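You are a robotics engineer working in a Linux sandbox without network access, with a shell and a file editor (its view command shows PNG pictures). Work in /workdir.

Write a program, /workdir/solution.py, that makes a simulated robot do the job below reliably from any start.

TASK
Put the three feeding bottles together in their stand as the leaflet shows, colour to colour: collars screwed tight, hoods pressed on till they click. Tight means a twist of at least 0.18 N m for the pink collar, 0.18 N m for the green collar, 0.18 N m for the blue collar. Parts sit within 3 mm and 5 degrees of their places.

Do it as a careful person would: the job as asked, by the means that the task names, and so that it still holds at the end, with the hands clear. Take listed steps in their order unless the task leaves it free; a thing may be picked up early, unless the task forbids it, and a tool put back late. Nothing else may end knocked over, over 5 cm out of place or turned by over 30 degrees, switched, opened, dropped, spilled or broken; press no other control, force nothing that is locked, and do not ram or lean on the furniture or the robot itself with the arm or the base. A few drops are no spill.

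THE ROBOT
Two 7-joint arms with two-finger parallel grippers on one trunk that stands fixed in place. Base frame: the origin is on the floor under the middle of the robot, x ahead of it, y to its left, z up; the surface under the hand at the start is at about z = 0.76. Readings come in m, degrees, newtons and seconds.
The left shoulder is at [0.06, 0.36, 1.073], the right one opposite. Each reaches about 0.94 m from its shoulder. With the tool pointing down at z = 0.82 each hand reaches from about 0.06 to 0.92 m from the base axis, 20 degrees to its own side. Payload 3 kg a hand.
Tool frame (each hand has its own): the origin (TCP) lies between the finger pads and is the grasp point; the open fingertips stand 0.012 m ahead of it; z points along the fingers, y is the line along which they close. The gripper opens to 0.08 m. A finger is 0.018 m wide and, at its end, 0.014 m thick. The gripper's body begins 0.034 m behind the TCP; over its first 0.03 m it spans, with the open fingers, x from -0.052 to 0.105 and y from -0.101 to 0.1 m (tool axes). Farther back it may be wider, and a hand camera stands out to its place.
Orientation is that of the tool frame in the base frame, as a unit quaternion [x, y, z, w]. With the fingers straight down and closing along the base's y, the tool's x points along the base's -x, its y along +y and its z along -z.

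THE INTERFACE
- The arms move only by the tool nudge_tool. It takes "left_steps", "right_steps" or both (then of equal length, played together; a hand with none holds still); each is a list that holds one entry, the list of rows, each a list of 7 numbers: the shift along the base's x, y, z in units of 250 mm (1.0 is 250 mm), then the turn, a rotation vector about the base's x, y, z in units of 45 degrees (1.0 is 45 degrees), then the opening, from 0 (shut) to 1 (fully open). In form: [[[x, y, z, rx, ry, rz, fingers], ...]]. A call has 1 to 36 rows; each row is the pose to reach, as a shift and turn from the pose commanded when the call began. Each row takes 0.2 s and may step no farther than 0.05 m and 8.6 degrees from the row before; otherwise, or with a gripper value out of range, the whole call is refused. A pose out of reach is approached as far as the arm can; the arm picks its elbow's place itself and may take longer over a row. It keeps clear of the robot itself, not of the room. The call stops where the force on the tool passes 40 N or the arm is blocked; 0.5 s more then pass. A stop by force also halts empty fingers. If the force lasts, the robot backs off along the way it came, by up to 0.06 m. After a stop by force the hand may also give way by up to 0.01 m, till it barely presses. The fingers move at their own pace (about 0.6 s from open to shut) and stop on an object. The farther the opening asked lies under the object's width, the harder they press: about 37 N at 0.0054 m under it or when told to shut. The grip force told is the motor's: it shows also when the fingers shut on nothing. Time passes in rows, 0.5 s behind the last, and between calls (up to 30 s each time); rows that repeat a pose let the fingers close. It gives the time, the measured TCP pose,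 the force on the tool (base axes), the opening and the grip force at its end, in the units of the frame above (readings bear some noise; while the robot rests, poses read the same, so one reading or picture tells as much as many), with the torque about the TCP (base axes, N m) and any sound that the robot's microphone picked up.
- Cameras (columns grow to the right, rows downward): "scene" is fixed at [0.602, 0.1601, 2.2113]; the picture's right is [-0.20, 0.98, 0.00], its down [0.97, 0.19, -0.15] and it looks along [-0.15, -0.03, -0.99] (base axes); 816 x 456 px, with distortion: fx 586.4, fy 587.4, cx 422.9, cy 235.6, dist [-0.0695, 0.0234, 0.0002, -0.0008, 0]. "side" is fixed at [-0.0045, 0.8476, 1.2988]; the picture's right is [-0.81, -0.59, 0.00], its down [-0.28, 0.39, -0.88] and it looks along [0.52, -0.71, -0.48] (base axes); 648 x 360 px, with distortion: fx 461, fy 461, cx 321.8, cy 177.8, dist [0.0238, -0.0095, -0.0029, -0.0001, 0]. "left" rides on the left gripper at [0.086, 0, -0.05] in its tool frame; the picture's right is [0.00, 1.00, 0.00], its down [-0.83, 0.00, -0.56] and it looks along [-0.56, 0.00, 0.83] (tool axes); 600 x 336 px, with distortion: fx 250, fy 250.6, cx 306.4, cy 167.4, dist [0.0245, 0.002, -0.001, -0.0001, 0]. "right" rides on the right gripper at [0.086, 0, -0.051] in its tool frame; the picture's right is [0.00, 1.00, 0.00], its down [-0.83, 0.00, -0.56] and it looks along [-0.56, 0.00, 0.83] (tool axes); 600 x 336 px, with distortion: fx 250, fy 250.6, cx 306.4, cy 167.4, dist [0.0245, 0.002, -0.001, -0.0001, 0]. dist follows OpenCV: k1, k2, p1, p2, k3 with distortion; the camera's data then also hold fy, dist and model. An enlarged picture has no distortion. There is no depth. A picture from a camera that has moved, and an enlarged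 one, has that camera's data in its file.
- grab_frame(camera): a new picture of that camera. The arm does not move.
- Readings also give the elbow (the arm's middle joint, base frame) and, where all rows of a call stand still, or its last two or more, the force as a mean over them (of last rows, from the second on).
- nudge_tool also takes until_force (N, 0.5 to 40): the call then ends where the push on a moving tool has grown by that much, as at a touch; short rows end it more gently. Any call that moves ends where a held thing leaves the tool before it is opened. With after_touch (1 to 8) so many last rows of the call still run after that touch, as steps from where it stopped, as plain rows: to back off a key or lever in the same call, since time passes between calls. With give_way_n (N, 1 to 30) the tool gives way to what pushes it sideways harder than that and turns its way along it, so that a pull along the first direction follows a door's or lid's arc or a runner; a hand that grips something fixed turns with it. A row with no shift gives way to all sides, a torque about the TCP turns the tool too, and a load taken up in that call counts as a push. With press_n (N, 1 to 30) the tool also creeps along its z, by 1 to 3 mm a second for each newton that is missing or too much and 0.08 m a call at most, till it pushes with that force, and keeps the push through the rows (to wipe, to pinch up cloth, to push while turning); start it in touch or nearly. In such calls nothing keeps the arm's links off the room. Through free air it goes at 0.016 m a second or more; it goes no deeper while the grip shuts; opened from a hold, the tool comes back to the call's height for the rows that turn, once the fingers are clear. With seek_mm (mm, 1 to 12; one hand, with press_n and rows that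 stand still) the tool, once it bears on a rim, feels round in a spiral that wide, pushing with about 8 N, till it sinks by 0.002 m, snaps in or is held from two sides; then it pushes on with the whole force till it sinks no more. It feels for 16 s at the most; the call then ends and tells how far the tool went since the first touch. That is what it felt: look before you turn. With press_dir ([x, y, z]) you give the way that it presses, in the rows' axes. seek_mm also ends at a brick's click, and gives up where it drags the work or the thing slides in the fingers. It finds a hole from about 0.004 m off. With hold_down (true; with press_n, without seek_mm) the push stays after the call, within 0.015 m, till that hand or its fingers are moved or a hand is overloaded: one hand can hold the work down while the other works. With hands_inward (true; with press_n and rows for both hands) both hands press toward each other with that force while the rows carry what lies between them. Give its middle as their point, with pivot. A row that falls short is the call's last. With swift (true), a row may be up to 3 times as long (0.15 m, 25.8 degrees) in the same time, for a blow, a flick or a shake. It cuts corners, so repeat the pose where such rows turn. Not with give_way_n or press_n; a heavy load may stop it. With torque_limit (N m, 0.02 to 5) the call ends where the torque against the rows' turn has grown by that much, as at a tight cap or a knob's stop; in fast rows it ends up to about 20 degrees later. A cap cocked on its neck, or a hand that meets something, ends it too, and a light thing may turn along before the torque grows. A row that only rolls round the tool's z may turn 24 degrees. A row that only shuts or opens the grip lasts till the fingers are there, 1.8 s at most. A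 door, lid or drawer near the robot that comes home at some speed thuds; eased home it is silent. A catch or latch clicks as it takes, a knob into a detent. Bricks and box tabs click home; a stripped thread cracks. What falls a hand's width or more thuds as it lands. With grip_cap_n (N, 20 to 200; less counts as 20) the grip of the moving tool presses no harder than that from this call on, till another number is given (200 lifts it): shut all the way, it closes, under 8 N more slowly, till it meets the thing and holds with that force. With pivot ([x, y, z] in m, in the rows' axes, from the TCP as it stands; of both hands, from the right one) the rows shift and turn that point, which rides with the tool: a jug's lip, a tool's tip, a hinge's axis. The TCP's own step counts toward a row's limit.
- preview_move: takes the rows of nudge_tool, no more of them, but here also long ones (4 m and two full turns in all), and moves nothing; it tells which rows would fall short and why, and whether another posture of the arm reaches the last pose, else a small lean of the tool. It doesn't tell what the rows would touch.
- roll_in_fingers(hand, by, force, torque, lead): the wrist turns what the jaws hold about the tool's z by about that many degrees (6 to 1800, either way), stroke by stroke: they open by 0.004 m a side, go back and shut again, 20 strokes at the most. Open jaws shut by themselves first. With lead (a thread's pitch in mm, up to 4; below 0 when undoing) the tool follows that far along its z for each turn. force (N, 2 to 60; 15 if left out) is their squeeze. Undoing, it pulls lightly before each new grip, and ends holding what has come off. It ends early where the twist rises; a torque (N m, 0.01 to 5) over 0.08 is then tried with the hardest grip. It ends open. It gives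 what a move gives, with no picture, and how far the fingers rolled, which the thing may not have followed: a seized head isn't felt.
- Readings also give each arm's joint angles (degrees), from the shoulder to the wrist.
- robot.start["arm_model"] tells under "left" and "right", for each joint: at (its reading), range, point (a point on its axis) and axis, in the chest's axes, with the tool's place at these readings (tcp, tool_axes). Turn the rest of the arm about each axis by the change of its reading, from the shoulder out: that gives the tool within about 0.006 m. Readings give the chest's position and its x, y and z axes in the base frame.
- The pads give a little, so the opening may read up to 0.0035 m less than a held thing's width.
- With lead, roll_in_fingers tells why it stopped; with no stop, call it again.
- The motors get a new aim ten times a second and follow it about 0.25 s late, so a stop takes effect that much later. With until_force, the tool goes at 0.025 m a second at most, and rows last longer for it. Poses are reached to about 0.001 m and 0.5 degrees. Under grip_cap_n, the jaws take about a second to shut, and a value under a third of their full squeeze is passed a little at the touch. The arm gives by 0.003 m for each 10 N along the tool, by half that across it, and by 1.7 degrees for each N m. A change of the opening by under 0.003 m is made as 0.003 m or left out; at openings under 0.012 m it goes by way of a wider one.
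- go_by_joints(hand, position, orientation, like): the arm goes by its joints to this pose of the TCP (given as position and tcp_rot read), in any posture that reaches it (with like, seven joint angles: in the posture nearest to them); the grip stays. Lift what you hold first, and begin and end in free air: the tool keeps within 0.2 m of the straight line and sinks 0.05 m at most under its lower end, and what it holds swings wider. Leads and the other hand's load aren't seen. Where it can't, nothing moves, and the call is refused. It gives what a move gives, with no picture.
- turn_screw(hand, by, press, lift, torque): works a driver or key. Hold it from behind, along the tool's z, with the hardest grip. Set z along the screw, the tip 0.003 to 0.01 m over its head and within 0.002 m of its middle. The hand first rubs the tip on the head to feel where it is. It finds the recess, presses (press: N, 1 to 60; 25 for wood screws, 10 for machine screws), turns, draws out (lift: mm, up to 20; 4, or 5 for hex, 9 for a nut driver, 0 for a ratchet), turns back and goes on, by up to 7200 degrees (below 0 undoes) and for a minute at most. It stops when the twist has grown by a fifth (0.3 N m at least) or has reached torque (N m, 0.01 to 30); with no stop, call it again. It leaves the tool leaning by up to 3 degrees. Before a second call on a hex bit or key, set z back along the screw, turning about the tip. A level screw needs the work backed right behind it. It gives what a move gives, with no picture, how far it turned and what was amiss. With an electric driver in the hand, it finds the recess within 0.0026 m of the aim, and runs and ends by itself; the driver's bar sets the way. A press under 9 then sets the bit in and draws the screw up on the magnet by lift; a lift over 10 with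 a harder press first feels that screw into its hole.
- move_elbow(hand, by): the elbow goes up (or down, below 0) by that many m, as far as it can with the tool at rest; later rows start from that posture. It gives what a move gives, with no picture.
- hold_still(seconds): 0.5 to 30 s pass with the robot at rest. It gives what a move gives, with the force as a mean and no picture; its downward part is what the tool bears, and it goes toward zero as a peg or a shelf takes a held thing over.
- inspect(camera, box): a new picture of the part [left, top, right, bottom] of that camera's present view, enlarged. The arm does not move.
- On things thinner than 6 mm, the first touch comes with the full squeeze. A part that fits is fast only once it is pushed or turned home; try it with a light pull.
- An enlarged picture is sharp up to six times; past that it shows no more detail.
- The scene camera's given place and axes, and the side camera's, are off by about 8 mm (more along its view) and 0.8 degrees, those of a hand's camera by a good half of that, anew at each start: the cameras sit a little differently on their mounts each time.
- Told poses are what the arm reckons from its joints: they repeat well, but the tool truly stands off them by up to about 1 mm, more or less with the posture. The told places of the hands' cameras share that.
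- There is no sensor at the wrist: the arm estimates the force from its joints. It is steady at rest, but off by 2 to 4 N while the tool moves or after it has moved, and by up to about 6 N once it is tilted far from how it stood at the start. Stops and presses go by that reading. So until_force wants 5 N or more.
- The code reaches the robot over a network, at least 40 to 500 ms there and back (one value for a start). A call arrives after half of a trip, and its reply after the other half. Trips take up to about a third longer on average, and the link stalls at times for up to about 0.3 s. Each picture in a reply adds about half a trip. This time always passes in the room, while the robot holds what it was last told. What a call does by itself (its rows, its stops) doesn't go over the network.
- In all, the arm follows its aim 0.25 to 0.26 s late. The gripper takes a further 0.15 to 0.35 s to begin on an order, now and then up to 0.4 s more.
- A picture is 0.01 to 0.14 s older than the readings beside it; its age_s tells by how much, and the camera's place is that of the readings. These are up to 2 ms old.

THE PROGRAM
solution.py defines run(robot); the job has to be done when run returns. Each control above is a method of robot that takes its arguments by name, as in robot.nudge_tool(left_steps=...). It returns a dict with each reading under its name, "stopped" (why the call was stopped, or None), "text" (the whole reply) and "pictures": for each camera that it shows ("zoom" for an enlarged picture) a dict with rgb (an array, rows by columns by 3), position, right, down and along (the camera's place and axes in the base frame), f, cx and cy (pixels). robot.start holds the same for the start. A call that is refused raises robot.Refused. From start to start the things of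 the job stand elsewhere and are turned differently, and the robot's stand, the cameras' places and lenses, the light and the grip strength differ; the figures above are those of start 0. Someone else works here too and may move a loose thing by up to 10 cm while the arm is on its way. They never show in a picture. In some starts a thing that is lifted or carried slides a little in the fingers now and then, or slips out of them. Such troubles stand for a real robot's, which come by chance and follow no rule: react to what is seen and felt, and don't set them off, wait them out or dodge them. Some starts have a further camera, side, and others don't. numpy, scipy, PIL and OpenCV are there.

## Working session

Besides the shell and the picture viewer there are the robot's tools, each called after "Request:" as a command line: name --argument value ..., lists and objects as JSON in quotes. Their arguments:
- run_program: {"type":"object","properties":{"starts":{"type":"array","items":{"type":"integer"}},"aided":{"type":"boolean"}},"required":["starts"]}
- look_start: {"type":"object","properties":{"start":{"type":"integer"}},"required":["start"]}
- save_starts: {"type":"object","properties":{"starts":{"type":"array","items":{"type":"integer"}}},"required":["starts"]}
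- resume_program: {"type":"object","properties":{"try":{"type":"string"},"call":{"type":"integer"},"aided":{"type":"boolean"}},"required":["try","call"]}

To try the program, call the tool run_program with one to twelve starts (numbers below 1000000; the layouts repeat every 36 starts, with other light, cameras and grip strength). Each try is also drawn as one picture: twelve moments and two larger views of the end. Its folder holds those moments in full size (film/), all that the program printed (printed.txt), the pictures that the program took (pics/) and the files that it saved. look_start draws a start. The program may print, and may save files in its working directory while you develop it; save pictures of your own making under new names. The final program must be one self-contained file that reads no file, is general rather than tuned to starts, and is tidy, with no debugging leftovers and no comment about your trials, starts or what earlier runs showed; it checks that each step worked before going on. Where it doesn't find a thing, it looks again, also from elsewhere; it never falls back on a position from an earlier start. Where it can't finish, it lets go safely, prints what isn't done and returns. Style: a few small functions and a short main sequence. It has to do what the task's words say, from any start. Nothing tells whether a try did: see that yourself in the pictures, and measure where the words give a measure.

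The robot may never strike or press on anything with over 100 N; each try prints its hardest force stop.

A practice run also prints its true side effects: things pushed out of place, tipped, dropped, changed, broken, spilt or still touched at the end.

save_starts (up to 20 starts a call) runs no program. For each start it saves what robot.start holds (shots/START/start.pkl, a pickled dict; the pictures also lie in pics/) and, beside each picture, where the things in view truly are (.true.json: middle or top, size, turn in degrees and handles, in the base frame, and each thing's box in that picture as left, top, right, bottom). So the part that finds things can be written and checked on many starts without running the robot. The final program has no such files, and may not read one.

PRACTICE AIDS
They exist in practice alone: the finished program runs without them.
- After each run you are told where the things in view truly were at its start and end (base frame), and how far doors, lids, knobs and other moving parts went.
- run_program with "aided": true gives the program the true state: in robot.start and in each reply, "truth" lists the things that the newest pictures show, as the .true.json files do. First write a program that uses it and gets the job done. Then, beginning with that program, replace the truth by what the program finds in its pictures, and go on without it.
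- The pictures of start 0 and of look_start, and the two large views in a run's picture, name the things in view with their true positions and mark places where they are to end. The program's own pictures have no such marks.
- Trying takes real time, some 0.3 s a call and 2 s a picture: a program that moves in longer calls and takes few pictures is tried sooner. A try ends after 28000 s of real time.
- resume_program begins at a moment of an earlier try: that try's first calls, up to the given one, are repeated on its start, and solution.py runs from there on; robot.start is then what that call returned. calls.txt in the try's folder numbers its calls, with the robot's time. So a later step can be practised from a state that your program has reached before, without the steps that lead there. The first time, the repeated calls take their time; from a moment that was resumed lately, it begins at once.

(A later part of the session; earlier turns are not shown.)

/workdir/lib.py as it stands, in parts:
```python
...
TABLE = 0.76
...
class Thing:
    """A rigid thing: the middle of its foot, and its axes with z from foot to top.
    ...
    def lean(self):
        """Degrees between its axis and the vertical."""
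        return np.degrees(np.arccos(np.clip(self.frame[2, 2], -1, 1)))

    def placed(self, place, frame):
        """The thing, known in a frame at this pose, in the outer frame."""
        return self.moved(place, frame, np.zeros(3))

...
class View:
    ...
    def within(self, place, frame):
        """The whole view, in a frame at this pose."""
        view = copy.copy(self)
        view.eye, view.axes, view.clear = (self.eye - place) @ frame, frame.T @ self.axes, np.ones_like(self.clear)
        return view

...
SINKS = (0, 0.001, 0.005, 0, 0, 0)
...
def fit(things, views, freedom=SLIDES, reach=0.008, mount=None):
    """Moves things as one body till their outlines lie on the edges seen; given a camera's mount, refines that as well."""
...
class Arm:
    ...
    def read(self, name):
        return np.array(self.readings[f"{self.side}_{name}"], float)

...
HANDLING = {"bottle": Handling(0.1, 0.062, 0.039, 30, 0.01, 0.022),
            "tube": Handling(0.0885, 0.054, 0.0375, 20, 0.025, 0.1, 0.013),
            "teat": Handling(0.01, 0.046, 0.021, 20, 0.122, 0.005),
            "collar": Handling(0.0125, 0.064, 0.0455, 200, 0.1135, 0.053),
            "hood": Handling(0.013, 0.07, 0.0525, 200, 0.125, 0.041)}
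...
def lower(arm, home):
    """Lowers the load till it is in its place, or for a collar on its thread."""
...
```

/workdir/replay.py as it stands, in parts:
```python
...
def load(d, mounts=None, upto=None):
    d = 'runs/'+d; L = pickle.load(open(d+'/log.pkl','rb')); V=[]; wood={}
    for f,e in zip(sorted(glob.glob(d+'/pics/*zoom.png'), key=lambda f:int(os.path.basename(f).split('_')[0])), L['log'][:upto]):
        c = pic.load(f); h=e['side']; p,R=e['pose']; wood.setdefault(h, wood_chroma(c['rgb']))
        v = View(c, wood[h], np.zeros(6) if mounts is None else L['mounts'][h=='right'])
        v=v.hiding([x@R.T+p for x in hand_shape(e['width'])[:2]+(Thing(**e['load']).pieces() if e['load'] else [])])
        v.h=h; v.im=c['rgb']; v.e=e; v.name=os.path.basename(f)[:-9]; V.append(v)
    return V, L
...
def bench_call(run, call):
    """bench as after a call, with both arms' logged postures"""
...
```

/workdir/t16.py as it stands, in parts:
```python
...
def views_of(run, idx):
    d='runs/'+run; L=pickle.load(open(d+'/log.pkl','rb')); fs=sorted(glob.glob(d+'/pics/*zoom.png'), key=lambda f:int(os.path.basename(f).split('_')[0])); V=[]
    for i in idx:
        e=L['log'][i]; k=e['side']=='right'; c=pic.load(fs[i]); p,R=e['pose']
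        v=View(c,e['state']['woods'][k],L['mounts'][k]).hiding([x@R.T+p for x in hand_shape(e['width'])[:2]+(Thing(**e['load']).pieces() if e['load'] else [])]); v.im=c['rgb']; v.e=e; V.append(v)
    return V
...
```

```bash
cd /workdir && cat fake.py replay.py t20.py t23.py t16.py sh.sh; ls runs
```

```text
"""kinematic fake robot: runs the planner over the stored layouts. python3 fake.py first last"""
import os, lib, truth, pickle, sys, time, traceback
from lib import *
LAY=pickle.load(open('layouts.pkl','rb'))
try: TABLES=pickle.load(open('tables.pkl','rb'))
except Exception: TABLES={}
OUT=[]; S={}
class Robot:
    class Refused(Exception): pass
    def __init__(s,n): s.start=truth.start(n); s.n=n; s.clock=0
    def arm(s,side): return S['b'].arms[side=='right']
    def set(s,a,q):
        _,_,p,R=a.chain.forward(q[None]); a.readings.update({a.side+'_joint angles':np.degrees(q),a.side+'_position':p[0],a.side+'_tcp_rot':Rotation.from_matrix(R[0]).as_quat()})
    def check(s,a,path,what):
        b=S['b']; path=np.array(path); P,R=a.chain.forward(path)[2:]
        ends=[P[0],P[-1]]+([P[k]+R[k]@a.load.place for k in (0,-1)] if a.load else [])
        near=lambda t,r: any(np.linalg.norm((t.middle()-e)[:2])<r for e in ends)
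        out=[] if what=='swing' else [t for t in b.loose if near(t,.045 if t.kind=='tube' else .025)]+[t for st in b.stacks.values() if near(st[0],.04) for t in st]
        hold=any(f.name in('hold_bottle','tighten') for f in traceback.extract_stack()) and what!='swing'
        if hold: out+=[t for st in b.stacks.values() for t in st[1:]]
        room=b.room(*out); m=room.margin(a,path,a.width(),a.load if what=='swing' or P[:,2].min()>.9 else None).min()
        o=b.other(a); mine,his=balls(a,path),balls(o,o.posture()[None]); g=apart(mine[:,:6] if hold else mine,his).min()
        if m<.002 or g<.0:
            OUT.append('%s %s %s room %.0f other %.0f'%(a.side[0],what,[f.name for f in traceback.extract_stack()][3:-4],m*1000,g*1000))
    def go_by_joints(s,hand,position,orientation,like):
        a=s.arm(hand); q,ok=a.chain.refine(np.radians([like]),np.array([position]),Rotation.from_quat([orientation]).as_matrix())
        if not ok[0]: OUT.append('swing unreachable')
        s.check(a,np.linspace(a.posture(),q[0],24),'swing'); s.set(a,q[0]); s.clock+=3; return dict(stopped=None,text='')
    def nudge_tool(s,left_steps=None,right_steps=None,**o):
        a=s.arm('left' if left_steps else 'right'); rows=np.array((left_steps or right_steps)[0]); p,R=a.pose(); q=a.posture()[None]; path=[q[0]]; short=False
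        d=np.diff(np.vstack([np.zeros(7),rows]),axis=0)
        if len(rows)>36 or np.linalg.norm(d[:,:3],axis=1).max()>.2 or np.linalg.norm(d[:,3:6],axis=1).max()*45>(24 if abs(R[2,2])>.999 and not d[:,3:5].any() else 8.6): raise s.Refused('rows')
        if np.abs(rows[:,:6]).max()>1e-9:
          for r in rows[:-1] if len(rows)<8 else list(rows[:-2:2])+[rows[-1]]:
            q,ok=a.chain.refine(q,(p+r[:3]*.25)[None],(turn(np.radians(r[3:6]*45))@R)[None],16); path.append(q[0]); short|=not ok[0]
          if short and np.linalg.norm(a.chain.forward(q)[2][0]-p-rows[-1,:3]*.25)>.0015: OUT.append('short %s %.0f mm'%([f.name for f in traceback.extract_stack()][3:-3],1000*np.linalg.norm(a.chain.forward(q)[2][0]-p-rows[-1,:3]*.25)))
          s.check(a,path,'nudge'); s.set(a,q[0])
        w=rows[-1,6]*.08
        if w==0:
            w=a.width()
            if 'grip_cap_n' in o:
                t=min([t for t in S['b'].loose]+[st[-1] for st in S['b'].stacks.values()],key=lambda t:np.linalg.norm((t.middle()-p)[:2]))
                w=.0528 if t.kind=='collar' and .8<p[2]<.87 else HANDLING[t.kind].width
                if t.kind=='tube' and (p-t.place)@t.frame[:,2]<.075: w=.007
        a.readings[a.side+'_gripper_width']=w; s.clock+=.2*len(rows)+1
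        return dict(stopped=None,text='heard: snap' if 'press_n' in o else '')
_init=Bench.__init__
def init(s,r): _init(s,r); S['b']=s; S['n']=r.n; [r.set(a,a.posture()) for a in s.arms]
Bench.__init__=init
class V:
    def hiding(s,p): return s
Arm.look=lambda s,*t:V()
Arm.slip=lambda s,v:Thing(s.load.kind,s.load.colour,np.zeros(3),np.eye(3),1.0)
lib.fit=lambda things,*a,**k:[replace(t,match=1.0) for t in things]
Bench.confirm=lambda s,a:V()
def note_furniture(s,v):
    if s.table: return
    L=LAY[S['n']]; s.fixtures=[Thing(**t) for t in L['fix']]; s.note_stand([Thing(**t) for t in L['rings']]); back=s.fixtures[0].place[0]+0.11
    s.table=(np.array([back-.55,(-.45 if TABLES[S['n']]<-.43 and S['n']!=12 else -.396)]),np.array([back,.68])); S['parts']=[Thing(**t) for t in L['parts']]
Bench.note_furniture=note_furniture
def note_parts(s,v):
    if 'parts' in S:
        s.loose=S.pop('parts')
        if os.environ.get('T'):
            l=foreseen(s,'collar'); s.stacks=l.stacks; s.loose=[p for p in s.loose if p.kind=='hood']; s.busy=(0,'pink')
            for st in s.stacks.values():
                st[2].colour='purple'; st[3].colour='amber'; st[-1].worked=1
Bench.note_parts=note_parts; Bench.note_perched=lambda s,v:None
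_cal=Bench.calibrate
def cal(s,a,v): _cal(s,a,v); a.mount+=1e-6
Bench.calibrate=cal
def twist(arm,helper):
    arm.press(25,-TWIST_STROKE,rows=15); release_collar(arm,TWIST_STROKE); return .6
lib.twist=twist
_ld=lib.lay_down
def lay_down(b,a):
    S['lay'].append(str(a.load)); _ld(b,a)
    t=b.loose[-1]
    if t.kind=='tube':
        yaw=np.degrees(np.arctan2(*t.frame[1::-1,2])); r=resting('tube','purple',[81],[yaw])[0]; b.loose[-1]=replace(r,place=r.place+np.append(t.middle()[:2],0))
    else: t.place[2]-=np.vstack(t.pieces())[:,2].min()-TABLE
lib.lay_down=lay_down
lib.print=lambda s: OUT.append(s+str(S['b'].busy)) if 'tight at' not in s else None
def play(n):
    OUT.clear(); S['lay']=[]; t0=time.time(); r=Robot(n)
    try: run(r)
    except Exception: OUT.append(traceback.format_exc()[-700:])
    print(n,'sim %.0f real %.0f'%(r.clock,time.time()-t0),S['lay'],*['\n    %s x%d'%kv for kv in Counter(OUT).items()],flush=True)
if os.environ.get('T'): del STEPS['hood']
if __name__=='__main__':
    for n in map(int,sys.argv[1:]): play(n)
from lib import *
import pic, truth, pickle, glob, time, sys, os, re
from PIL import Image
def overlay(view, things, scale=1):
    im = cv2.resize(view.im, None, fx=scale, fy=scale, interpolation=cv2.INTER_CUBIC)
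    for t in things:
        p, n = view.outline(t)
        for u in (view.project(p)+.5)*scale-.5:
            if 0<=u[0]<im.shape[1]-1 and 0<=u[1]<im.shape[0]-1: im[int(round(u[1])), int(round(u[0]))] = (255,0,0)
    return im
def load(d, mounts=None, upto=None):
    d = 'runs/'+d; L = pickle.load(open(d+'/log.pkl','rb')); V=[]; wood={}
    for f,e in zip(sorted(glob.glob(d+'/pics/*zoom.png'), key=lambda f:int(os.path.basename(f).split('_')[0])), L['log'][:upto]):
        c = pic.load(f); h=e['side']; p,R=e['pose']; wood.setdefault(h, wood_chroma(c['rgb']))
        v = View(c, wood[h], np.zeros(6) if mounts is None else L['mounts'][h=='right'])
        v=v.hiding([x@R.T+p for x in hand_shape(e['width'])[:2]+(Thing(**e['load']).pieces() if e['load'] else [])])
        v.h=h; v.im=c['rgb']; v.e=e; v.name=os.path.basename(f)[:-9]; V.append(v)
    return V, L
def sheet(ims, cols, out='v/a.png'):
    ims = list(ims); ims += [np.zeros_like(ims[0])]*(-len(ims)%cols)
    Image.fromarray(np.vstack([np.hstack(ims[k:k+cols]) for k in range(0,len(ims),cols)])).save(out)
def true_things(s, T=None):
    out=[]
    for t in (T or truth.things(s%36)):
        n=t['name']; c=np.array(t['centre'])
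        if n=='vent tube' or n=='bottle stand' or 'leaflet' in n: continue
        kind=n.split()[-1]; col='amber' if kind=='teat' else n.split()[0]
        out.append(Thing(kind,col,np.array([c[0],c[1],TABLE]),np.eye(3)))
    return out
def crop(v, t, half=40, scale=4, tint=False, reach=3):
    c=np.int32(v.project(t.middle())); pad=200
    src = v.im if not tint else np.repeat(np.uint8(np.clip(v.tints[t.colour]*100,0,255))[...,None],3,2)
    im=cv2.copyMakeBorder(src,pad,pad,pad,pad,cv2.BORDER_CONSTANT)
    c=np.clip(c,-pad+half,np.array(v.rgb.shape[1::-1])+pad-half-1)
    im=cv2.resize(im[c[1]+pad-half:c[1]+pad+half,c[0]+pad-half:c[0]+pad+half],None,fx=scale,fy=scale,interpolation=cv2.INTER_CUBIC)
    p,n=v.outline(t)
    def dot(u,col):
        u=(u-c+half+.5)*scale-.5
        if 0<=u[0]<im.shape[1]-1 and 0<=u[1]<im.shape[0]-1: im[int(u[1]):int(u[1])+2,int(u[0]):int(u[0])+2]=col
    for u in v.project(p): dot(u,(255,0,0))
    pts,gaps,_=v.edges(t,reach)
    for q,g in zip(pts,gaps):
        k=np.argmin(np.linalg.norm(p-q,axis=1))
        if np.isfinite(g): dot(v.project(q)+g*n[k],(255,255,0))
    return im
def edgeplot(v, things, scale=2, reach=6):
    im=cv2.resize(v.im,None,fx=scale,fy=scale,interpolation=cv2.INTER_CUBIC)
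    def dot(u,col):
        u=(u+.5)*scale-.5
        if 0<=u[0]<im.shape[1]-1 and 0<=u[1]<im.shape[0]-1: im[int(u[1]):int(u[1])+2,int(u[0]):int(u[0])+2]=col
    for t in things:
        p,n=v.outline(t)
        for u in v.project(p): dot(u,(255,0,0))
        pts,gaps,_=v.edges(t,reach)
        for q,g in zip(pts,gaps):
            k=np.argmin(np.linalg.norm(p-q,axis=1))
            if np.isfinite(g): dot(v.project(q)+g*n[k],(255,255,0))
    return im
def things_of(e):
    s=e['state']; T=[Thing(**t) for t in s['fixtures']+s['loose']+sum(s['stacks'].values(),[])]
    rings=[t for t in T if t.kind=='ring']
    return T+[replace(r,kind='stand',colour='white') for r in rings[1:2]]
def same(v, f=600, size=(300,400), c=(150,60)):
    M=np.array([[f/v.f,0,c[0]-f/v.f*v.centre[0]],[0,f/v.f,c[1]-f/v.f*v.centre[1]]])
    return cv2.warpAffine(v.im,M,size,flags=cv2.INTER_CUBIC)
class _Fake:
    class Refused(Exception): pass
    def __init__(s,n): s.start=truth.start(n%36)
def bench_at(run, i):
    """bench as at look i of a run (other arm: its last logged posture or lookout)"""
    L=pickle.load(open(f'runs/{run}/log.pkl','rb')); e=L['log'][i]; s=e['state']; b=Bench(_Fake(int(run.split('start')[1])))
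    T=lambda d: d and Thing(**d)
    b.table=s['table']; b.fixtures=[T(d) for d in s['fixtures']]; b.loose=[T(d) for d in s['loose']]; b.stacks={c:[T(d) for d in v] for c,v in s['stacks'].items()}
    for a,m,w,l in zip(b.arms,s['mounts'],s['woods'],s['loads']):
        a.mount,a.wood,a.load=m,w,T(l)
        if a.side==e['side']: put(a,e['q'])
        else: put(a,b.lookout(a,LOOKOUTS[a.side][0]).posture)
    return b
def put(a,q):
    _,_,p,R=a.chain.forward(np.array(q)[None]); a.readings[a.side+'_joint angles']=np.degrees(q); a.readings[a.side+'_position']=p[0]; a.readings[a.side+'_tcp_rot']=Rotation.from_matrix(R[0]).as_quat()
def explain(b, arm, goal, start=None):
    other=b.other(arm); room=b.room(); path=np.linspace(arm.posture() if start is None else start,goal.posture,24)
    print('q',np.degrees(path[[0,-1]]).round().astype(int).tolist())
    print('room',(room.margin(arm,path,arm.width(),arm.load)*1000).round().astype(int).tolist())
    print('balls',((room.gap(balls(arm,path)[:,:8],.1)-BALL).min(0)*1000).round().astype(int).tolist())
    print('other',(apart(balls(arm,path),balls(other,other.posture()[None]))*1000).round().astype(int).tolist())
def bench_call(run, call):
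    """bench as after a call, with both arms' logged postures"""
    L=pickle.load(open(f'runs/{run}/log.pkl','rb')); S=L['states']; s=pickle.loads(S[max(k for k in S if k<=call)]); b=Bench(_Fake(int(run.split('start')[1])))
    T=lambda d: d and Thing(**d)
    b.table=s['table']; b.fixtures=[T(d) for d in s['fixtures']]; b.loose=[T(d) for d in s['loose']]; b.stacks={c:[T(d) for d in v] for c,v in s['stacks'].items()}
    for a,m,w,l,g in zip(b.arms,s['mounts'],s['woods'],s['loads'],s['sights']): a.mount,a.wood,a.load,a.sight=m,w,T(l),T(g)
    for l in open(f'runs/{run}/trace.txt'):
        m=re.match(r' *(\d+) +\S+ +([lr]) .* w (\S+) .*q (\[.*\])',l)
        if m and int(m[1])<=call:
            a=b.arms[m[2]=='r']; put(a,np.radians(eval(m[4]))); a.readings[a.side+'_gripper_width']=float(m[3])
    return b
# looks with the bench's things overlaid: t20.py cols RUN:idx ...
from t16 import *
def show(run,i,W=600,H=400):
    v,=views_of(run,[i]); b=bench_at(run,i); e=v.e
    k=min(W/v.im.shape[1],H/v.im.shape[0]); im=cv2.resize(v.im,None,fx=k,fy=k,interpolation=cv2.INTER_CUBIC)
    T=[(t,(255,0,0)) for t in b.things()]+[(Thing(**e['state']['loads'][e['side']=='right']).placed(*e['pose']),(0,255,0))]*bool(e['load']) if e['load'] else [(t,(255,0,0)) for t in b.things()]
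    for t,col in T:
        for u in (v.project(v.outline(t)[0])+.5)*k-.5:
            if 0<=u[0]<im.shape[1]-1 and 0<=u[1]<im.shape[0]-1: im[int(round(u[1])),int(round(u[0]))]=col
    out=np.zeros((H,W,3),np.uint8); out[:im.shape[0],:im.shape[1]]=im[:H,:W]
    cv2.putText(out,f'{run[-3:]}:{i} {e["who"]} c{e["call"]}',(5,15),0,.55,(255,255,255),2)
    return out
def runname(a,base=os.environ.get('R','029')): return f'{base}_start'+a if 'start' not in a else a
if __name__=='__main__':
    sheet([show(runname(a.split(':')[0]),int(a.split(':')[1])) for a in sys.argv[2:]],int(sys.argv[1]))
# confirm statistics: false alarms and detections (a known part left out of the model)
from t16 import *
from scipy.ndimage import median_filter
def strange(b,v,p,skip=None):
    rest=v.hiding([piece for thing in b.things() if thing is not skip for piece in thing.pieces()])
    near=cv2.erode(np.uint8(b.open_table()),np.ones((11,11)))*(np.linalg.norm(GRID-p[:2],axis=2)<.22); out={}
    for c in (*COLOURS,'purple','amber'):
        m=np.float32(overhead([rest],c,TABLE))
        if c=='amber':
            seen=np.float32(sample(rest.clear,rest.project(np.dstack([GRID,np.full(GRID.shape[:2],TABLE)]))))
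            m=m-cv2.morphologyEx(np.float32(m+(seen<.9)),cv2.MORPH_OPEN,np.ones((21,21)))*0-cv2.blur(m,(25,25))/(cv2.blur(seen,(25,25))+.05)*1.3
        out[c]=(cv2.blur(np.float32(near*m),(5,5))).max()
    return out
for s in sys.argv[1:]:
    run='029_start'+s; L=pickle.load(open(f'runs/{run}/log.pkl','rb'))['log']; idx=[i for i,e in enumerate(L) if e['who']=='confirm']; FA=[];TP={}
    for i,v in zip(idx,views_of(run,idx)):
        b=bench_at(run,i) if i==idx[0] else b
        st=L[i]['state']; T=lambda d:Thing(**d); b.table=st['table']; b.fixtures=[T(d) for d in st['fixtures']]; b.loose=[T(d) for d in st['loose']]; b.stacks={c:[T(d) for d in x] for c,x in st['stacks'].items()}
        p=v.e['pose'][0]; o=strange(b,v,p); FA+=[f'{i}{c[:2]}{x:.2f}' for c,x in o.items() if x>.22]
        for t in b.loose:
            u=v.project(t.middle())
            if t.kind in('teat','tube') and np.linalg.norm((t.middle()-p)[:2])<.18 and sample(v.clear,u[None,None])[0,0]>.9 and 20<u[1]<300 and 20<u[0]<580 and len(TP.get(t.kind,[]))<9: TP.setdefault(t.kind,[]).append(round(float(strange(b,v,p,t)[t.colour]),1))
    print(s,len(idx),' '.join(FA),TP)
# surveys of a run: match of stack landmarks (present) and of absent ones; note_parts
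from replay import *
import replay
def views_of(run, idx):
    d='runs/'+run; L=pickle.load(open(d+'/log.pkl','rb')); fs=sorted(glob.glob(d+'/pics/*zoom.png'), key=lambda f:int(os.path.basename(f).split('_')[0])); V=[]
    for i in idx:
        e=L['log'][i]; k=e['side']=='right'; c=pic.load(fs[i]); p,R=e['pose']
        v=View(c,e['state']['woods'][k],L['mounts'][k]).hiding([x@R.T+p for x in hand_shape(e['width'])[:2]+(Thing(**e['load']).pieces() if e['load'] else [])]); v.im=c['rgb']; v.e=e; V.append(v)
    return V
def surveys(run):
    L=pickle.load(open('runs/'+run+'/log.pkl','rb')); o=[i for i,e in enumerate(L['log']) if e['who']=='overview']
    return [o[k:k+5] for k in range(0,len(o),5)]
if __name__=='__main__':
  run=sys.argv[1]
  for k in map(int,sys.argv[2:]):
    idx=surveys(run)[k]; V=views_of(run,idx); b=bench_at(run,idx[-1]+(k==0)*7); t0=time.time()
    for a in b.arms: a.load=None
    b.note_furniture(V); print('survey',k,idx[0],[r.place[:2].round(4).tolist() for r in b.rings()], round(b.rings()[0].match,2))
    for c,st in b.stacks.items():
        print(' ',c,len(st)-1,'top %.2f'%fit([landmark_of(st)],V)[0].match, end='; ')
        while st[1:] and fit([landmark_of(st)],V)[0].match<.2: st.pop()
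        if len(st)<6:
            kind=KINDS[len(st)-1]; nxt=Thing(kind,{"tube": "purple", "teat": "amber"}.get(kind, c),np.append(st[0].place[:2],TABLE+HANDLING[kind].seat),np.eye(3))
            print('absent',kind,'%.2f'%fit([landmark_of(st+[nxt])],V)[0].match,'perched %.2f'%fit([replace(nxt,kind='flange' if kind=='tube' else kind,place=nxt.place+.005*UP)],V,FLOATS,.015)[0].match)
    b.note_parts(V); b.note_perched(V)
    print('  ',[(str(p),p.middle().round(3).tolist(),round(p.lean()),round(p.match,2)) for p in b.loose], dict(b.missing()), [b.stage(c) for c in COLOURS], round(time.time()-t0,1))
#!/bin/sh
# sh.sh RUN from to [width]: trace between two call numbers, compact
awk -v a=$2 -v b=$3 '$1>=a && $1<=b' runs/$1/trace.txt | sed 's/stopped in row \([0-9]*\).*as was asked/STOP/; s/ q \[.*//; s/fit //; s/moved //; s/turned/t/; s/match/m/; s/, /,/g; s/Tz [-0-9.]* *[-0-9.]* w/w/' | grep -v " look \| park \| go " | tr -s ' ' | cut -d' ' -f2,4- | cut -c1-${4:-140}
002_start1
004_start0
005_start0
006_start0
007_start0
008_start0
009_start0
010_start0
011_start0
012_start0
013_start0
014_start0
015_start0
016_start0
016_start12
016_start26
016_start8
017_start0
018_start0
019_start1
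019_start15
020_start1
021_start1
022_start1
023_start1
024_start1
025_start1
026_start1
027_start1
028_start0
028_start12
028_start14
028_start6
029_start36
029_start37
029_start38
029_start39
029_start40
029_start41
029_start42
029_start43
029_start44
029_start45
029_start46
029_start47
```

```bash
cd /workdir && cat > t24.py <<'E'
# lower(): per kind, height of the load's foot over its seat at each call; note_top matches
from replay import *
R=os.environ.get('R','029')
for d in sorted(glob.glob(f'runs/{R}_*')):
    L=pickle.load(open(d+'/log.pkl','rb')); S=L['states']; lines=open(d+'/trace.txt').read().split('\n'); out=[]; kind=None; tops=[]
    for k,l in enumerate(lines):
        if '== add' in l: kind=l.split()[4]; tops=[]
        if 'fit note_top' in l: tops.append(l.split('match ')[1][:4])
        if '== lower' in l and kind in sys.argv[1:]:
            s=kind[0]+'('+','.join(t[1:] for t in tops)+')'
            for m in lines[k+1:]:
                g=re.match(r' *(\d+) +\S+ +([lr]) (\w+) (\{.*\})? *(\[.*?\]) F (\[.*?\])',m)
                if not g or g[3] not in('touch','press'): break
                st=pickle.loads(S[int(g[1])]); ld=st['loads'][g[2]=='r']
                if not ld: break
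                b=bench_call(d[5:],int(g[1])) if 0 else None
                ax=np.array(ld['frame'])[:,2]; z=eval(g[5])[2]+np.array(ld['place'])@ax-TABLE-HANDLING[kind].seat
                s+=' %s%.1f%s'%('S' if 'seek' in m else 'P' if g[4] else '',z*1000,'!' if 'snap' in m else '')
            out.append(s)
    print(d[-2:],' | '.join(out))
E
python3 t24.py hood; python3 t24.py bottle;  python3 t24.py collar teat
```

```text
36 h(.00,.00) 2.8 P0.4 P-0.6 | h(.75) 0.4 P-1.3! | h(.92) 0.8 P-1.2! | h(.00) 1.2 P-0.8!
37 h(.97) 6.1 S3.5 P2.8! | h(.79) 11.0 S1.8 P-1.1!
38 h(.94) 1.2 P-0.8!
39 h(.77) 0.3 P-1.1!
40 
41 
42 h(.00) 0.8 P-0.9! | h(.97) 1.5 P-0.5! | h(.00) 0.9 P-0.8!
43 h(.84) 1.1 P-0.3!
44 h(.00) 8.6 S3.6 P1.4! | h(.86) 0.4 P-0.6! | h(.80) -1.0 P-3.3!
45 
46 h(.90) 1.7 P-1.6! | h(.00) 1.0 P-2.2! | h(.00) 0.7 P-2.9!
47 
36 b(.98) 0.3 | b(.97) -0.1 | b(.00) -0.1
37 b(.96) 0.5 | b(.95) 0.1 | b(.00) 0.1
38 b(.98) -0.3 | b(.95) -0.4 | b(.97) 22.4 S1.6 | b(.00) -0.1
39 b(.95) -0.2 | b(.00) -0.1 | b(.00) -0.1
40 b(.99) 20.2 S0.2 | b(.97) 20.2 S0.6 | b(.00) -0.4
41 b(.94,.96) 21.4 S19.6 | b(.86) 18.9 S-0.0 | b(.98) 29.7 S27.2 | b(.94) 20.7 S-0.1
42 b(.00) 1.2 | b(.99) 0.4 | b(.00) 0.0
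43 b(.94) 21.5 S20.7 | b(.96) 21.5 S22.8 | b(.93) 21.0 S2.8 | b(.98) 0.1 | b(.00) 20.2 S18.7 | b(.00,.00) 23.4 S24.2 | b(.00,.00,.00) 21.4 S3.3
44 b(.97) -0.3 | b(.96) 0.1 | b(.00) 0.2
45 b(.99) -0.1 | b(.99) 0.1 | b(.97) 18.4 S18.5 | b(.00,.99,.00) 18.8 S13.4 | b(.03) 3.6 | b(.00,.99) 11.2 S10.0
46 b(.00) 0.1 | b(.89) -0.3 | b(.00) 0.0
47 b(.96) -0.0 | b(.00) 0.0 | b(.97) 21.0 S19.0 | b(.00,.97) 0.2
36 t(.00) -1.2 | t(.00) -0.7 | t(.00) -0.6 | c(.00) 6.3 | c(.00) 6.8 | c(.00) 6.4
37 t(.00) -1.0 | t(.00) -1.5 | t(.00) -1.0 | c(.00) 7.0 | c(.98) 6.7 | c(.96) 6.7
38 t(.96) -1.0 | t(.00) -1.5 | t(.00) -1.8 | c(.99) 13.8 P6.7 P6.8 | c(.00) 6.7 | c(.98) 6.4
39 t(.00) -0.7 | c(.00) 11.9 P5.9 P6.1
40 
41 t(.00,.00) 4.9 | t(.00) 5.0 | t(.00) 5.9 | t(.00,.00) 5.8
42 t(.00) -1.4 | t(.00) -0.7 | t(.00) -1.1 | c(.95) 9.4 | c(.00) 14.3 P6.3 P6.5 | c(.00) 6.9
43 t(.00) -1.5 | t(.00) -0.8 | t(.00) -0.6 | c(.00) 7.0 | c(.00) 6.4 | c(.00) 13.0 P12.7 P12.7 S12.8
44 t(.00) -1.9 | t(.00) -0.9 | t(.00) -0.8 | c(.99) 12.1 P6.2 P6.4 | c(.00) 6.6 | c(.00) 6.2
45 
46 t(.00) -0.9 | t(.00) -1.2 | t(.00) -2.5 | c(.99) 6.2 | c(.99) 6.3 | c(.99) 6.6
47 t(.00) -1.2 | t(.00) -0.8 | c(.00) 6.8
```

```bash
cd /workdir && grep -n "line_up\|note_top" runs/029_start36/trace.txt | grep "look\|note_top" | cut -c1-130 | head -40
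```

```text
51:  39   66.4 look 15 left line_up
52:  39   66.4    fit note_top blue ring moved [-1.4, 0.4, 0.0] turned 0.0 match 0.98 [0.5712, 0.0435, 0.781]
83:  60   94.5 look 21 right line_up
84:  60   94.5    fit note_top blue ring moved [0.5, -1.7, 0.0] turned 0.0 match 0.97 [0.5717, 0.0418, 0.781]
115:  81  122.1 look 27 left line_up
116:  81  122.1    fit note_top blue ring moved [0.7, 0.4, 0.0] turned 0.0 match 1.00 [0.5724, 0.0422, 0.781]
146: 101  151.4 look 33 left line_up
147: 101  151.4    fit note_top blue bottle moved [2.7, 2.1, 0.0] turned 0.0 match 0.80 [0.5752, 0.0453, 0.827]
203: 141  217.4 look 45 right line_up
204: 141  217.4    fit note_top green bottle moved [2.9, -2.6, 0.0] turned 0.0 match 1.00 [0.5619, 0.1247, 0.827]
287: 199  311.3 look 65 right line_up
288: 199  311.3    fit note_top pink bottle moved [-1.3, -3.4, -0.0] turned 0.0 match 1.00 [0.5457, 0.2102, 0.827]
318: 219  343.1 look 71 right line_up
319: 219  343.1    fit note_top flange moved [-0.4, -1.1, 0.0] turned 0.0 match 1.00 [0.5718, 0.0458, 0.8855]
349: 239  368.1 look 77 right line_up
350: 239  368.1    fit note_top flange moved [-1.4, -0.6, 0.0] turned 0.0 match 1.00 [0.5575, 0.1267, 0.8855]
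380: 259  394.4 look 83 right line_up
381: 259  394.4    fit note_top flange moved [0.3, -0.7, 0.0] turned 0.0 match 1.00 [0.5469, 0.2111, 0.8855]
411: 279  420.1 look 89 right line_up
412: 279  420.1    fit note_top teat moved [-0.1, -1.4, 0.0] turned 0.0 match 1.00 [0.5711, 0.045, 0.9041]
438: 297  446.1 look 94 right line_up
439: 297  446.1    fit note_top teat moved [-0.2, -0.3, 0.0] turned 0.0 match 1.00 [0.5579, 0.1275, 0.9041]
465: 315  471.8 look 99 right line_up
466: 315  471.8    fit note_top teat moved [0.1, -0.6, 0.0] turned 0.0 match 1.00 [0.5478, 0.2107, 0.9041]
718: 550  888.0 look 110 right line_up
719: 550  888.0    fit note_top nipple moved [1.7, 2.9, 0.0] turned 0.0 match 1.00 [0.574, 0.0461, 0.9096]
722: 552  889.1 look 111 right line_up
723: 552  889.1    fit note_top nipple moved [0.1, -0.5, 0.0] turned 0.0 match 1.00 [0.5741, 0.0456, 0.9096]
756: 574  922.3 look 119 right line_up
757: 574  922.3    fit note_top nipple moved [-2.4, -2.8, 0.0] turned 0.0 match 0.75 [0.5717, 0.0428, 0.9096]
863: 648 1032.5 look 144 right line_up
864: 648 1032.5    fit note_top nipple moved [0.2, -2.9, 0.0] turned 0.0 match 0.92 [0.5599, 0.1256, 0.9096]
896: 670 1068.5 look 150 right line_up
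897: 670 1068.5    fit note_top nipple moved [-0.3, -3.3, 0.0] turned 0.0 match 1.00 [0.5465, 0.2103, 0.9096]
```

```bash
cd /workdir && ls runs/029_start36 | head -20; cat runs/029_start36/printed.txt | head -20; ls runs/029_start36/film | head -30; sed -n '/== add hood/,$p' runs/029_start37/trace.txt | grep -v " look \| park \| go " | sed 's/ q \[.*//' | cut -c1-190 | head -50
```

```text
calls.txt
film
film.png
log.pkl
pics
printed.txt
solution.py
trace.txt
Trouble: something on the table has moved.
The blue collar is tight at 0.59 N m.
The green collar is tight at 0.76 N m.
The pink collar is tight at 0.57 N m.
Trouble: the blue hood did not click.
Trouble: something on the table has moved.
Trouble: something on the table has moved.
Trouble: the fingers missed the green hood.
real 2248 sim 1085.9
00_0s.png
01_36s.png
02_84s.png
03_118s.png
04_169s.png
05_237s.png
06_374s.png
07_516s.png
08_674s.png
09_792s.png
10_929s.png
11_1086s.png
 675 1084.2 == add hood blue
 675 1084.2 == pick right blue hood cost 0.1 open 0.070
 678 1088.1   r jaws  [0.5238, -0.2216, 0.9847] F [-0.4, 0.9, 0.6] Tz -0.08  w 0.0695 
 679 1089.9   r pick  [0.5234, -0.2207, 0.8404] F [0.3, 1.1, 0.5] Tz -0.06  w 0.0695 
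 680 1089.9    fit pick blue hood moved [-0.7, 0.9, 0.0] turned 0.0 match 0.27 [0.5227, -0.2203, 0.7848]
 680 1089.9 !! the blue hood is not seen where it was
 680 1089.9 == recover
 681 1091.2   r withdraw  [0.5231, -0.2208, 0.8702] F [0.9, 1.1, -0.2] Tz -0.06  w 0.0695 
 682 1092.9   r rise  [0.5227, -0.2205, 0.9704] F [-0.4, 1.5, -0.2] Tz -0.12  w 0.0695 
 693 1106.3    fit survey nipple moved [-0.1, -0.1, 0.0] turned 0.0 match 0.93 [0.5441, 0.1, 0.9096]
 693 1106.3    fit survey green bottle moved [-7.4, -0.5, 0.0] turned 0.0 match 0.31 [0.5562, 0.1844, 0.827]
 693 1106.3    fit survey nipple moved [0.2, -0.3, 0.0] turned 0.0 match 0.98 [0.5847, 0.2671, 0.9096]
 702 1119.6    fit note_perched flange moved [0.0, 0.0, 0.0] turned 0.0 match 0.00 [0.5644, 0.1838, 0.8905]
 702 1119.6 == add hood blue
 702 1119.6 == pick right blue hood cost 0.1 open 0.070
 705 1126.1   r jaws  [0.4666, -0.2785, 0.9852] F [-0.5, 0.6, 2.0] Tz -0.06  w 0.0695 
 706 1127.9   r pick  [0.4658, -0.2783, 0.8401] F [-1.7, 1.5, 1.6] Tz -0.02  w 0.0695 
 707 1127.9    fit pick blue hood moved [0.5, 2.2, -0.0] turned 0.0 match 0.62 [0.4666, -0.2763, 0.7847]
 708 1129.1   r pick  [0.4668, -0.2769, 0.8244] F [-1.1, 0.9, 1.1] Tz -0.1  w 0.0695 
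 709 1131.5   r pick  [0.4671, -0.2763, 0.7854] F [-0.5, 0.6, 0.5] Tz -0.2  w 0.0695 
 710 1133.4   r jaws  [0.4666, -0.276, 0.7854] F [-0.5, 0.9, 0.6] Tz -0.16  w 0.0529 
 711 1133.4    fit slip blue hood moved [0.8, 1.4, 0.1] turned 4.6 match 0.71 [0.0008, 0.0014, 0.0248]
 712 1135.7   r rise  [0.4661, -0.2759, 0.9862] F [-0.3, 0.3, -0.3] Tz -0.16  w 0.0529 
 712 1135.7 == line_up right blue
 714 1138.5    fit slip blue hood moved [-1.7, 0.2, 2.8] turned 2.2 match 0.93 [-0.0017, 0.0002, 0.0275]
 715 1139.9   r line_up  [0.5456, 0.1005, 0.9741] F [0.0, 0.8, 2.2] Tz -0.05  w 0.0529 
 716 1139.9    fit note_top nipple moved [1.5, 0.4, 0.0] turned 0.0 match 0.97 [0.5458, 0.1005, 0.9096]
 716 1139.9    fit slip blue hood moved [-0.1, -0.0, 0.1] turned 0.0 match 0.88 [-0.0001, -0.0, 0.0248]
 717 1141.0   r line_up  [0.5476, 0.101, 0.9564] F [-0.4, 0.5, 0.8] Tz -0.01  w 0.0529 
 717 1141.0 == lower right
 718 1143.9   r touch  [0.548, 0.1018, 0.9137] F [1.1, 1.8, 3.2] Tz -0.07  w 0.0529 stopped in row 11 (right hand): the force on the tool changed by as much as was asked; the
 719 1161.1   r press {'press_n': 10, 'seek_mm': 5} [0.5522, 0.1038, 0.9111] F [-3.5, 1.1, 10.2] Tz 0.01 -0.22 w 0.0529 
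 720 1163.9   r press {'press_n': 24, 'torque_limit': 2} [0.5537, 0.1047, 0.9104] F [-3.3, 0.1, 23.0] Tz 0.01 -0.23 w 0.0529  heard: snap
 721 1164.9   r jaws  [0.5529, 0.1037, 0.9105] F [-0.1, 1.7, 3.7] Tz -0.06  w 0.0529 
 722 1166.5   r jaws  [0.5523, 0.1037, 0.9098] F [-0.1, 0.7, 0.8] Tz 0.07  w 0.0699 
 723 1167.9   r rise  [0.5522, 0.1033, 0.9901] F [-0.1, 1.5, -0.1] Tz 0.03  w 0.0699 
 723 1167.9 == verify right blue
 725 1169.0    fit verify blue hood moved [-0.2, 0.7, 0.0] turned 0.0 match 0.60 [0.5456, 0.1013, 0.9098]
 725 1169.0 == add hood pink
 725 1169.0 == pick right pink hood cost 0.3 open 0.070
 728 1177.1   r jaws  [0.3886, -0.2084, 0.9872] F [1.4, 1.6, 1.9] Tz 0.07  w 0.0699 
 729 1179.0   r pick  [0.3876, -0.2082, 0.8415] F [-0.3, 0.6, 2.1] Tz 0.06  w 0.0699 
 730 1179.0    fit pick pink hood moved [2.7, 2.2, 0.0] turned 0.0 match 0.72 [0.3898, -0.2066, 0.7848]
 731 1180.1   r pick  [0.3911, -0.2062, 0.8273] F [0.4, 0.5, 2.1] Tz 0.02  w 0.0699 
 732 1182.7   r pick  [0.3905, -0.206, 0.7868] F [1.5, 1.0, 1.4] Tz -0.04  w 0.0699 
 733 1184.1   r jaws  [0.3906, -0.2058, 0.787] F [1.3, 1.5, 1.7] Tz -0.01  w 0.0527 
 734 1184.1    fit slip pink hood moved [-0.8, 0.3, 2.5] turned 1.4 match 0.89 [-0.0008, 0.0003, 0.0273]
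 735 1186.4   r rise  [0.3902, -0.2063, 0.9867] F [0.9, 0.4, 0.5] Tz -0.06  w 0.0527 
 735 1186.4 == line_up right pink
 737 1191.2    fit slip pink hood moved [-0.8, -0.2, 0.6] turned 11.2 match 0.64 [-0.0008, -0.0002, 0.0253]
```

```bash
cd /workdir && cat t21.py | head -40; cat > t25.py <<'E'
# SINKS-only in-hand fits (relative to the load as gripped): z at hold and at later looks; touch height computed with unslid load
from t16 import *
R=os.environ.get('R','029')
for s in sys.argv[2:]:
    run=f'{R}_start'+s; L=pickle.load(open(f'runs/{run}/log.pkl','rb')); log=L['log']; lines=open(f'runs/{run}/trace.txt').read().split('\n'); out=[]
    for i,e in enumerate(log):
        if e['who']=='hold' and e['load']['kind']==sys.argv[1]:
            load=Thing(**e['load'])
            if load.placed(*e['pose']).lean()>30: continue
            idx=[i]
            while idx[-1]+1<len(log) and log[idx[-1]+1]['load'] and log[idx[-1]+1]['who'] in('confirm','line_up','lay_down'): idx.append(idx[-1]+1)
            t=''
            for v in views_of(run,idx):
                h=load.placed(*v.e['pose']); m=Thing('squeezed teat' if load.kind=='teat' else load.kind,load.colour,np.zeros(3),np.eye(3))
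                f=fit([m],[v.within(h.place,h.frame)],SINKS,.012)[0]; t+=' %.1f/%d'%(f.place[2]*1000,min(9,f.match*10))
            c=log[idx[-1]]['call']
            for l in lines:
                g=re.match(r' *(\d+) +\S+ +([lr]) touch +(\[.*?\]) F',l)
                if g and c<int(g[1])<c+4 and log[idx[-1]]['who']=='line_up': t+=' T%.1f'%(1000*(eval(g[3])[2]+load.place@load.frame[:,2]-TABLE-HANDLING[load.kind].seat))
            out.append(t)
    print(s,' |'.join(out))
E
for k in hood collar bottle teat; do echo $k; python3 t25.py $k 36 37 38 41 42 43 44 45 46 47; done
```

```text
# wide multi-start in-hand fit relative to the pose at "hold"
from t16 import *
def episodes(run):
    L=pickle.load(open(f'runs/{run}/log.pkl','rb'))['log']; out=[]; cur={}
    for i,e in enumerate(L):
        if e['who']=='hold': cur[e['side']]=[i]; out.append(cur[e['side']])
        elif e['load'] and e['side'] in cur and e['who']!='overview': cur[e['side']].append(i)
    return L,out
def wide(v,base):
    p,R=v.e['pose']; u=v.within(p,R); res=[]
    model=replace(base,kind='squeezed teat') if base.kind=='teat' else base
    g=R.T@-UP*[1,0,1]
    for d in (0,.006,.012,.018):
        for a in (0,-12,12):
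            t=model.moved(d*g,turn(np.radians([0,a,0])),np.zeros(3))
            res+=fit([t],[u],(.005,.001,.005,0,.1,0),.008)
    return max(res,key=lambda t:t.match)
if __name__=='__main__':
  for run in sys.argv[2:]:
    run='029_start'+run; L,E=episodes(run)
    for ep in E:
        base=Thing(**L[ep[0]]['load'])
        if base.kind not in sys.argv[1].split(',') or len(ep)<2: continue
        V=views_of(run,ep[:3]); F=[wide(v,base) for v in V]; line=f'{run[-2:]}:{ep[0]} {base.kind} w{L[ep[0]]["width"]*1000:.0f} m{F[0].match:.2f}'; big=False
        for v,f in zip(V[1:],F[1:]):
            S=f.frame@F[0].frame.T; d=S@(-F[0].place)+f.place; a=np.degrees(Rotation.from_matrix(S).as_rotvec()[1]); g=v.e['pose'][1].T@-UP
            line+=f' | d({d[0]*1000:.1f},{d[2]*1000:.1f}) {a:.1f}° g({g[0]:.1f},{g[2]:.1f}) m{f.match:.2f}'; big|=np.linalg.norm(d)>.0022 or abs(a)>2.5
        print(line) if big else print('.',end='')
hood
36  1.1/8 1.0/8 1.6/8 0.9/8 T1.9 | 1.6/7 -0.8/6 -0.8/6 T1.7 | 2.6/6 2.3/5 2.9/5 T1.2
37  0.4/7 2.0/8 1.8/7 T3.3 | 2.2/8 1.6/5 1.8/5 T12.4
38  0.5/6 0.8/7
41 
42  1.8/8 1.9/8 1.9/8 | 1.4/8 1.6/8 | 1.0/6 1.7/7 1.4/8 T1.6 | 1.4/8 2.4/9 2.0/9 T0.9
43  1.5/7 1.3/7 1.7/8 T1.1
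44  0.6/7 1.6/9 1.4/9 T6.4 | 1.7/7 2.1/9 2.1/9 T0.4 | 1.8/6 0.9/9 2.0/9 T0.7
45 
46  1.5/9 2.2/9 2.8/9 T1.7 | 2.4/9 2.8/9 2.6/9 T1.0 | 1.9/9 1.3/9 1.7/9 T0.7
47 
collar
36  0.3/9 0.2/9 0.4/9 T6.3 | 0.4/9 0.3/9 0.5/9 T6.8 | 0.6/9 -0.1/9 0.1/9 T6.4
37  0.8/9 0.6/9 0.9/9 T7.0 | 1.2/9 1.1/9 1.1/9 T6.7 | 1.2/9 0.5/9 1.2/9 T6.7
38  1.0/8 0.4/9 | 0.6/9 0.5/8 0.5/9 T6.7 | 1.2/8 2.0/9
41 
42  1.1/9 0.7/9 1.5/9 T9.4 | 1.0/7 0.2/9 0.9/9 T14.3 | 1.0/9
43  1.1/9 1.4/8 0.8/9 T7.0 | 0.9/8 -0.2/8 0.0/9 T6.4 | 1.1/9 0.8/9 1.2/9 T7.2
44  0.9/9 0.7/9 0.5/9 T12.1 | 1.2/9 1.0/7 1.5/6 T6.6 | 1.1/9 1.2/8 1.2/7 T6.2
45 
46  1.0/9 0.9/9 0.0/9 T6.2 | 1.2/9 0.2/9 0.4/9 T6.3 | 1.0/9 0.6/9 0.2/9 T6.6
47  0.7/9 1.8/9 1.5/8 T6.8 | 0.1/9
bottle
36  1.2/6 1.1/6 1.3/6 T-0.1 | 1.1/8 0.7/6 0.4/7 T-0.1 | 1.3/9 1.0/8 1.6/8 T-0.1
37  0.8/5 -4.9/6 -4.5/6 T5.2 | 1.0/8 0.8/8 0.9/8 T0.1 | 0.8/7 0.6/7 1.0/7 T0.1
38  1.2/6 0.5/7 1.1/7 T-0.2 | 1.5/5 1.5/5 | 1.0/4 0.9/4 0.8/3 T22.3 | 0.9/9 1.1/8 0.9/7 T-0.1
41  1.7/5 2.6/5 | 0.5/6 -0.1/7 0.6/5 T18.9 | 1.4/4 1.1/4 2.2/3 T26.9 | -0.1/7 0.2/7
42  0.9/6 1.0/6 1.6/6 T0.4 | 0.9/9 0.7/7 1.0/6 T0.2 | 1.7/7 1.5/6 1.4/7 T0.0
43  1.2/5 1.9/7 1.2/7 T20.3 | 1.0/8 1.6/7 1.4/7 T0.1 | 0.7/8 0.3/7 0.6/7 T20.0
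44  1.2/6 | 1.3/6 1.3/6 1.3/7 T-0.3 | 0.8/8 1.0/7 0.9/7 T0.1 | 0.9/8 0.6/7 1.0/7 T0.2
45  1.0/5 -6.4/5 -5.9/6 T7.1 | 1.0/9 1.0/8 1.1/8 T0.1 | 1.1/9 -4.2/7 -3.6/7 T24.1 | 0.6/3 0.6/4 0.6/4 0.4/4 T2.5
46  1.0/6 0.9/6 1.1/6 T0.1 | 1.4/8 2.1/7 1.8/7 T-0.3 | 1.4/8 0.9/6 1.2/6 T0.0
47  1.6/7 1.2/7 1.9/7 T-0.0 | 1.2/9 0.9/8 0.7/8 T0.0 | 0.8/9 1.0/7 1.1/7 T20.7
teat
36  0.6/6 0.2/7 0.5/7 T-1.2 | 0.3/7 0.6/6 0.8/6 T-0.7 | 0.6/7 -0.1/7 -0.2/7 T-0.6
37  0.8/7 0.9/7 0.9/7 T-1.0 | 1.2/7 0.9/7 0.8/7 T-1.5 | 1.5/6 1.9/7 1.2/6 T-1.0
38  1.4/8 1.8/8 | 1.5/7 2.3/7 | 1.8/7 1.6/7
41  0.5/5 1.2/5 0.5/5 | 2.4/8 3.3/7
42  1.3/7 1.3/7 1.7/7 T-1.4 | 1.4/8 1.3/7 1.6/8 T-0.7 | 2.1/8 | 2.6/8 3.5/7 3.1/8 T-1.1
43  1.2/7 0.9/7 0.5/7 T-1.5 | 1.6/6 1.8/6 1.8/5 T-0.8 | 1.0/6 0.9/7 1.6/6 T-0.6
44  2.0/6 2.6/7 2.7/6 T-1.9 | 1.1/6 1.7/7 1.4/6 T-0.9 | 0.8/6 1.1/6 1.2/5 T-0.8
45 
46  1.3/6 0.9/6 0.1/6 T-0.9 | 1.5/6 2.2/6 1.8/5 T-1.2 | 0.9/6 -1.1/6 -0.7/6 T-0.6
47  1.3/6 0.9/5 0.8/5 T-1.2 | 0.5/7 0.4/7 0.9/5 T-0.8
```

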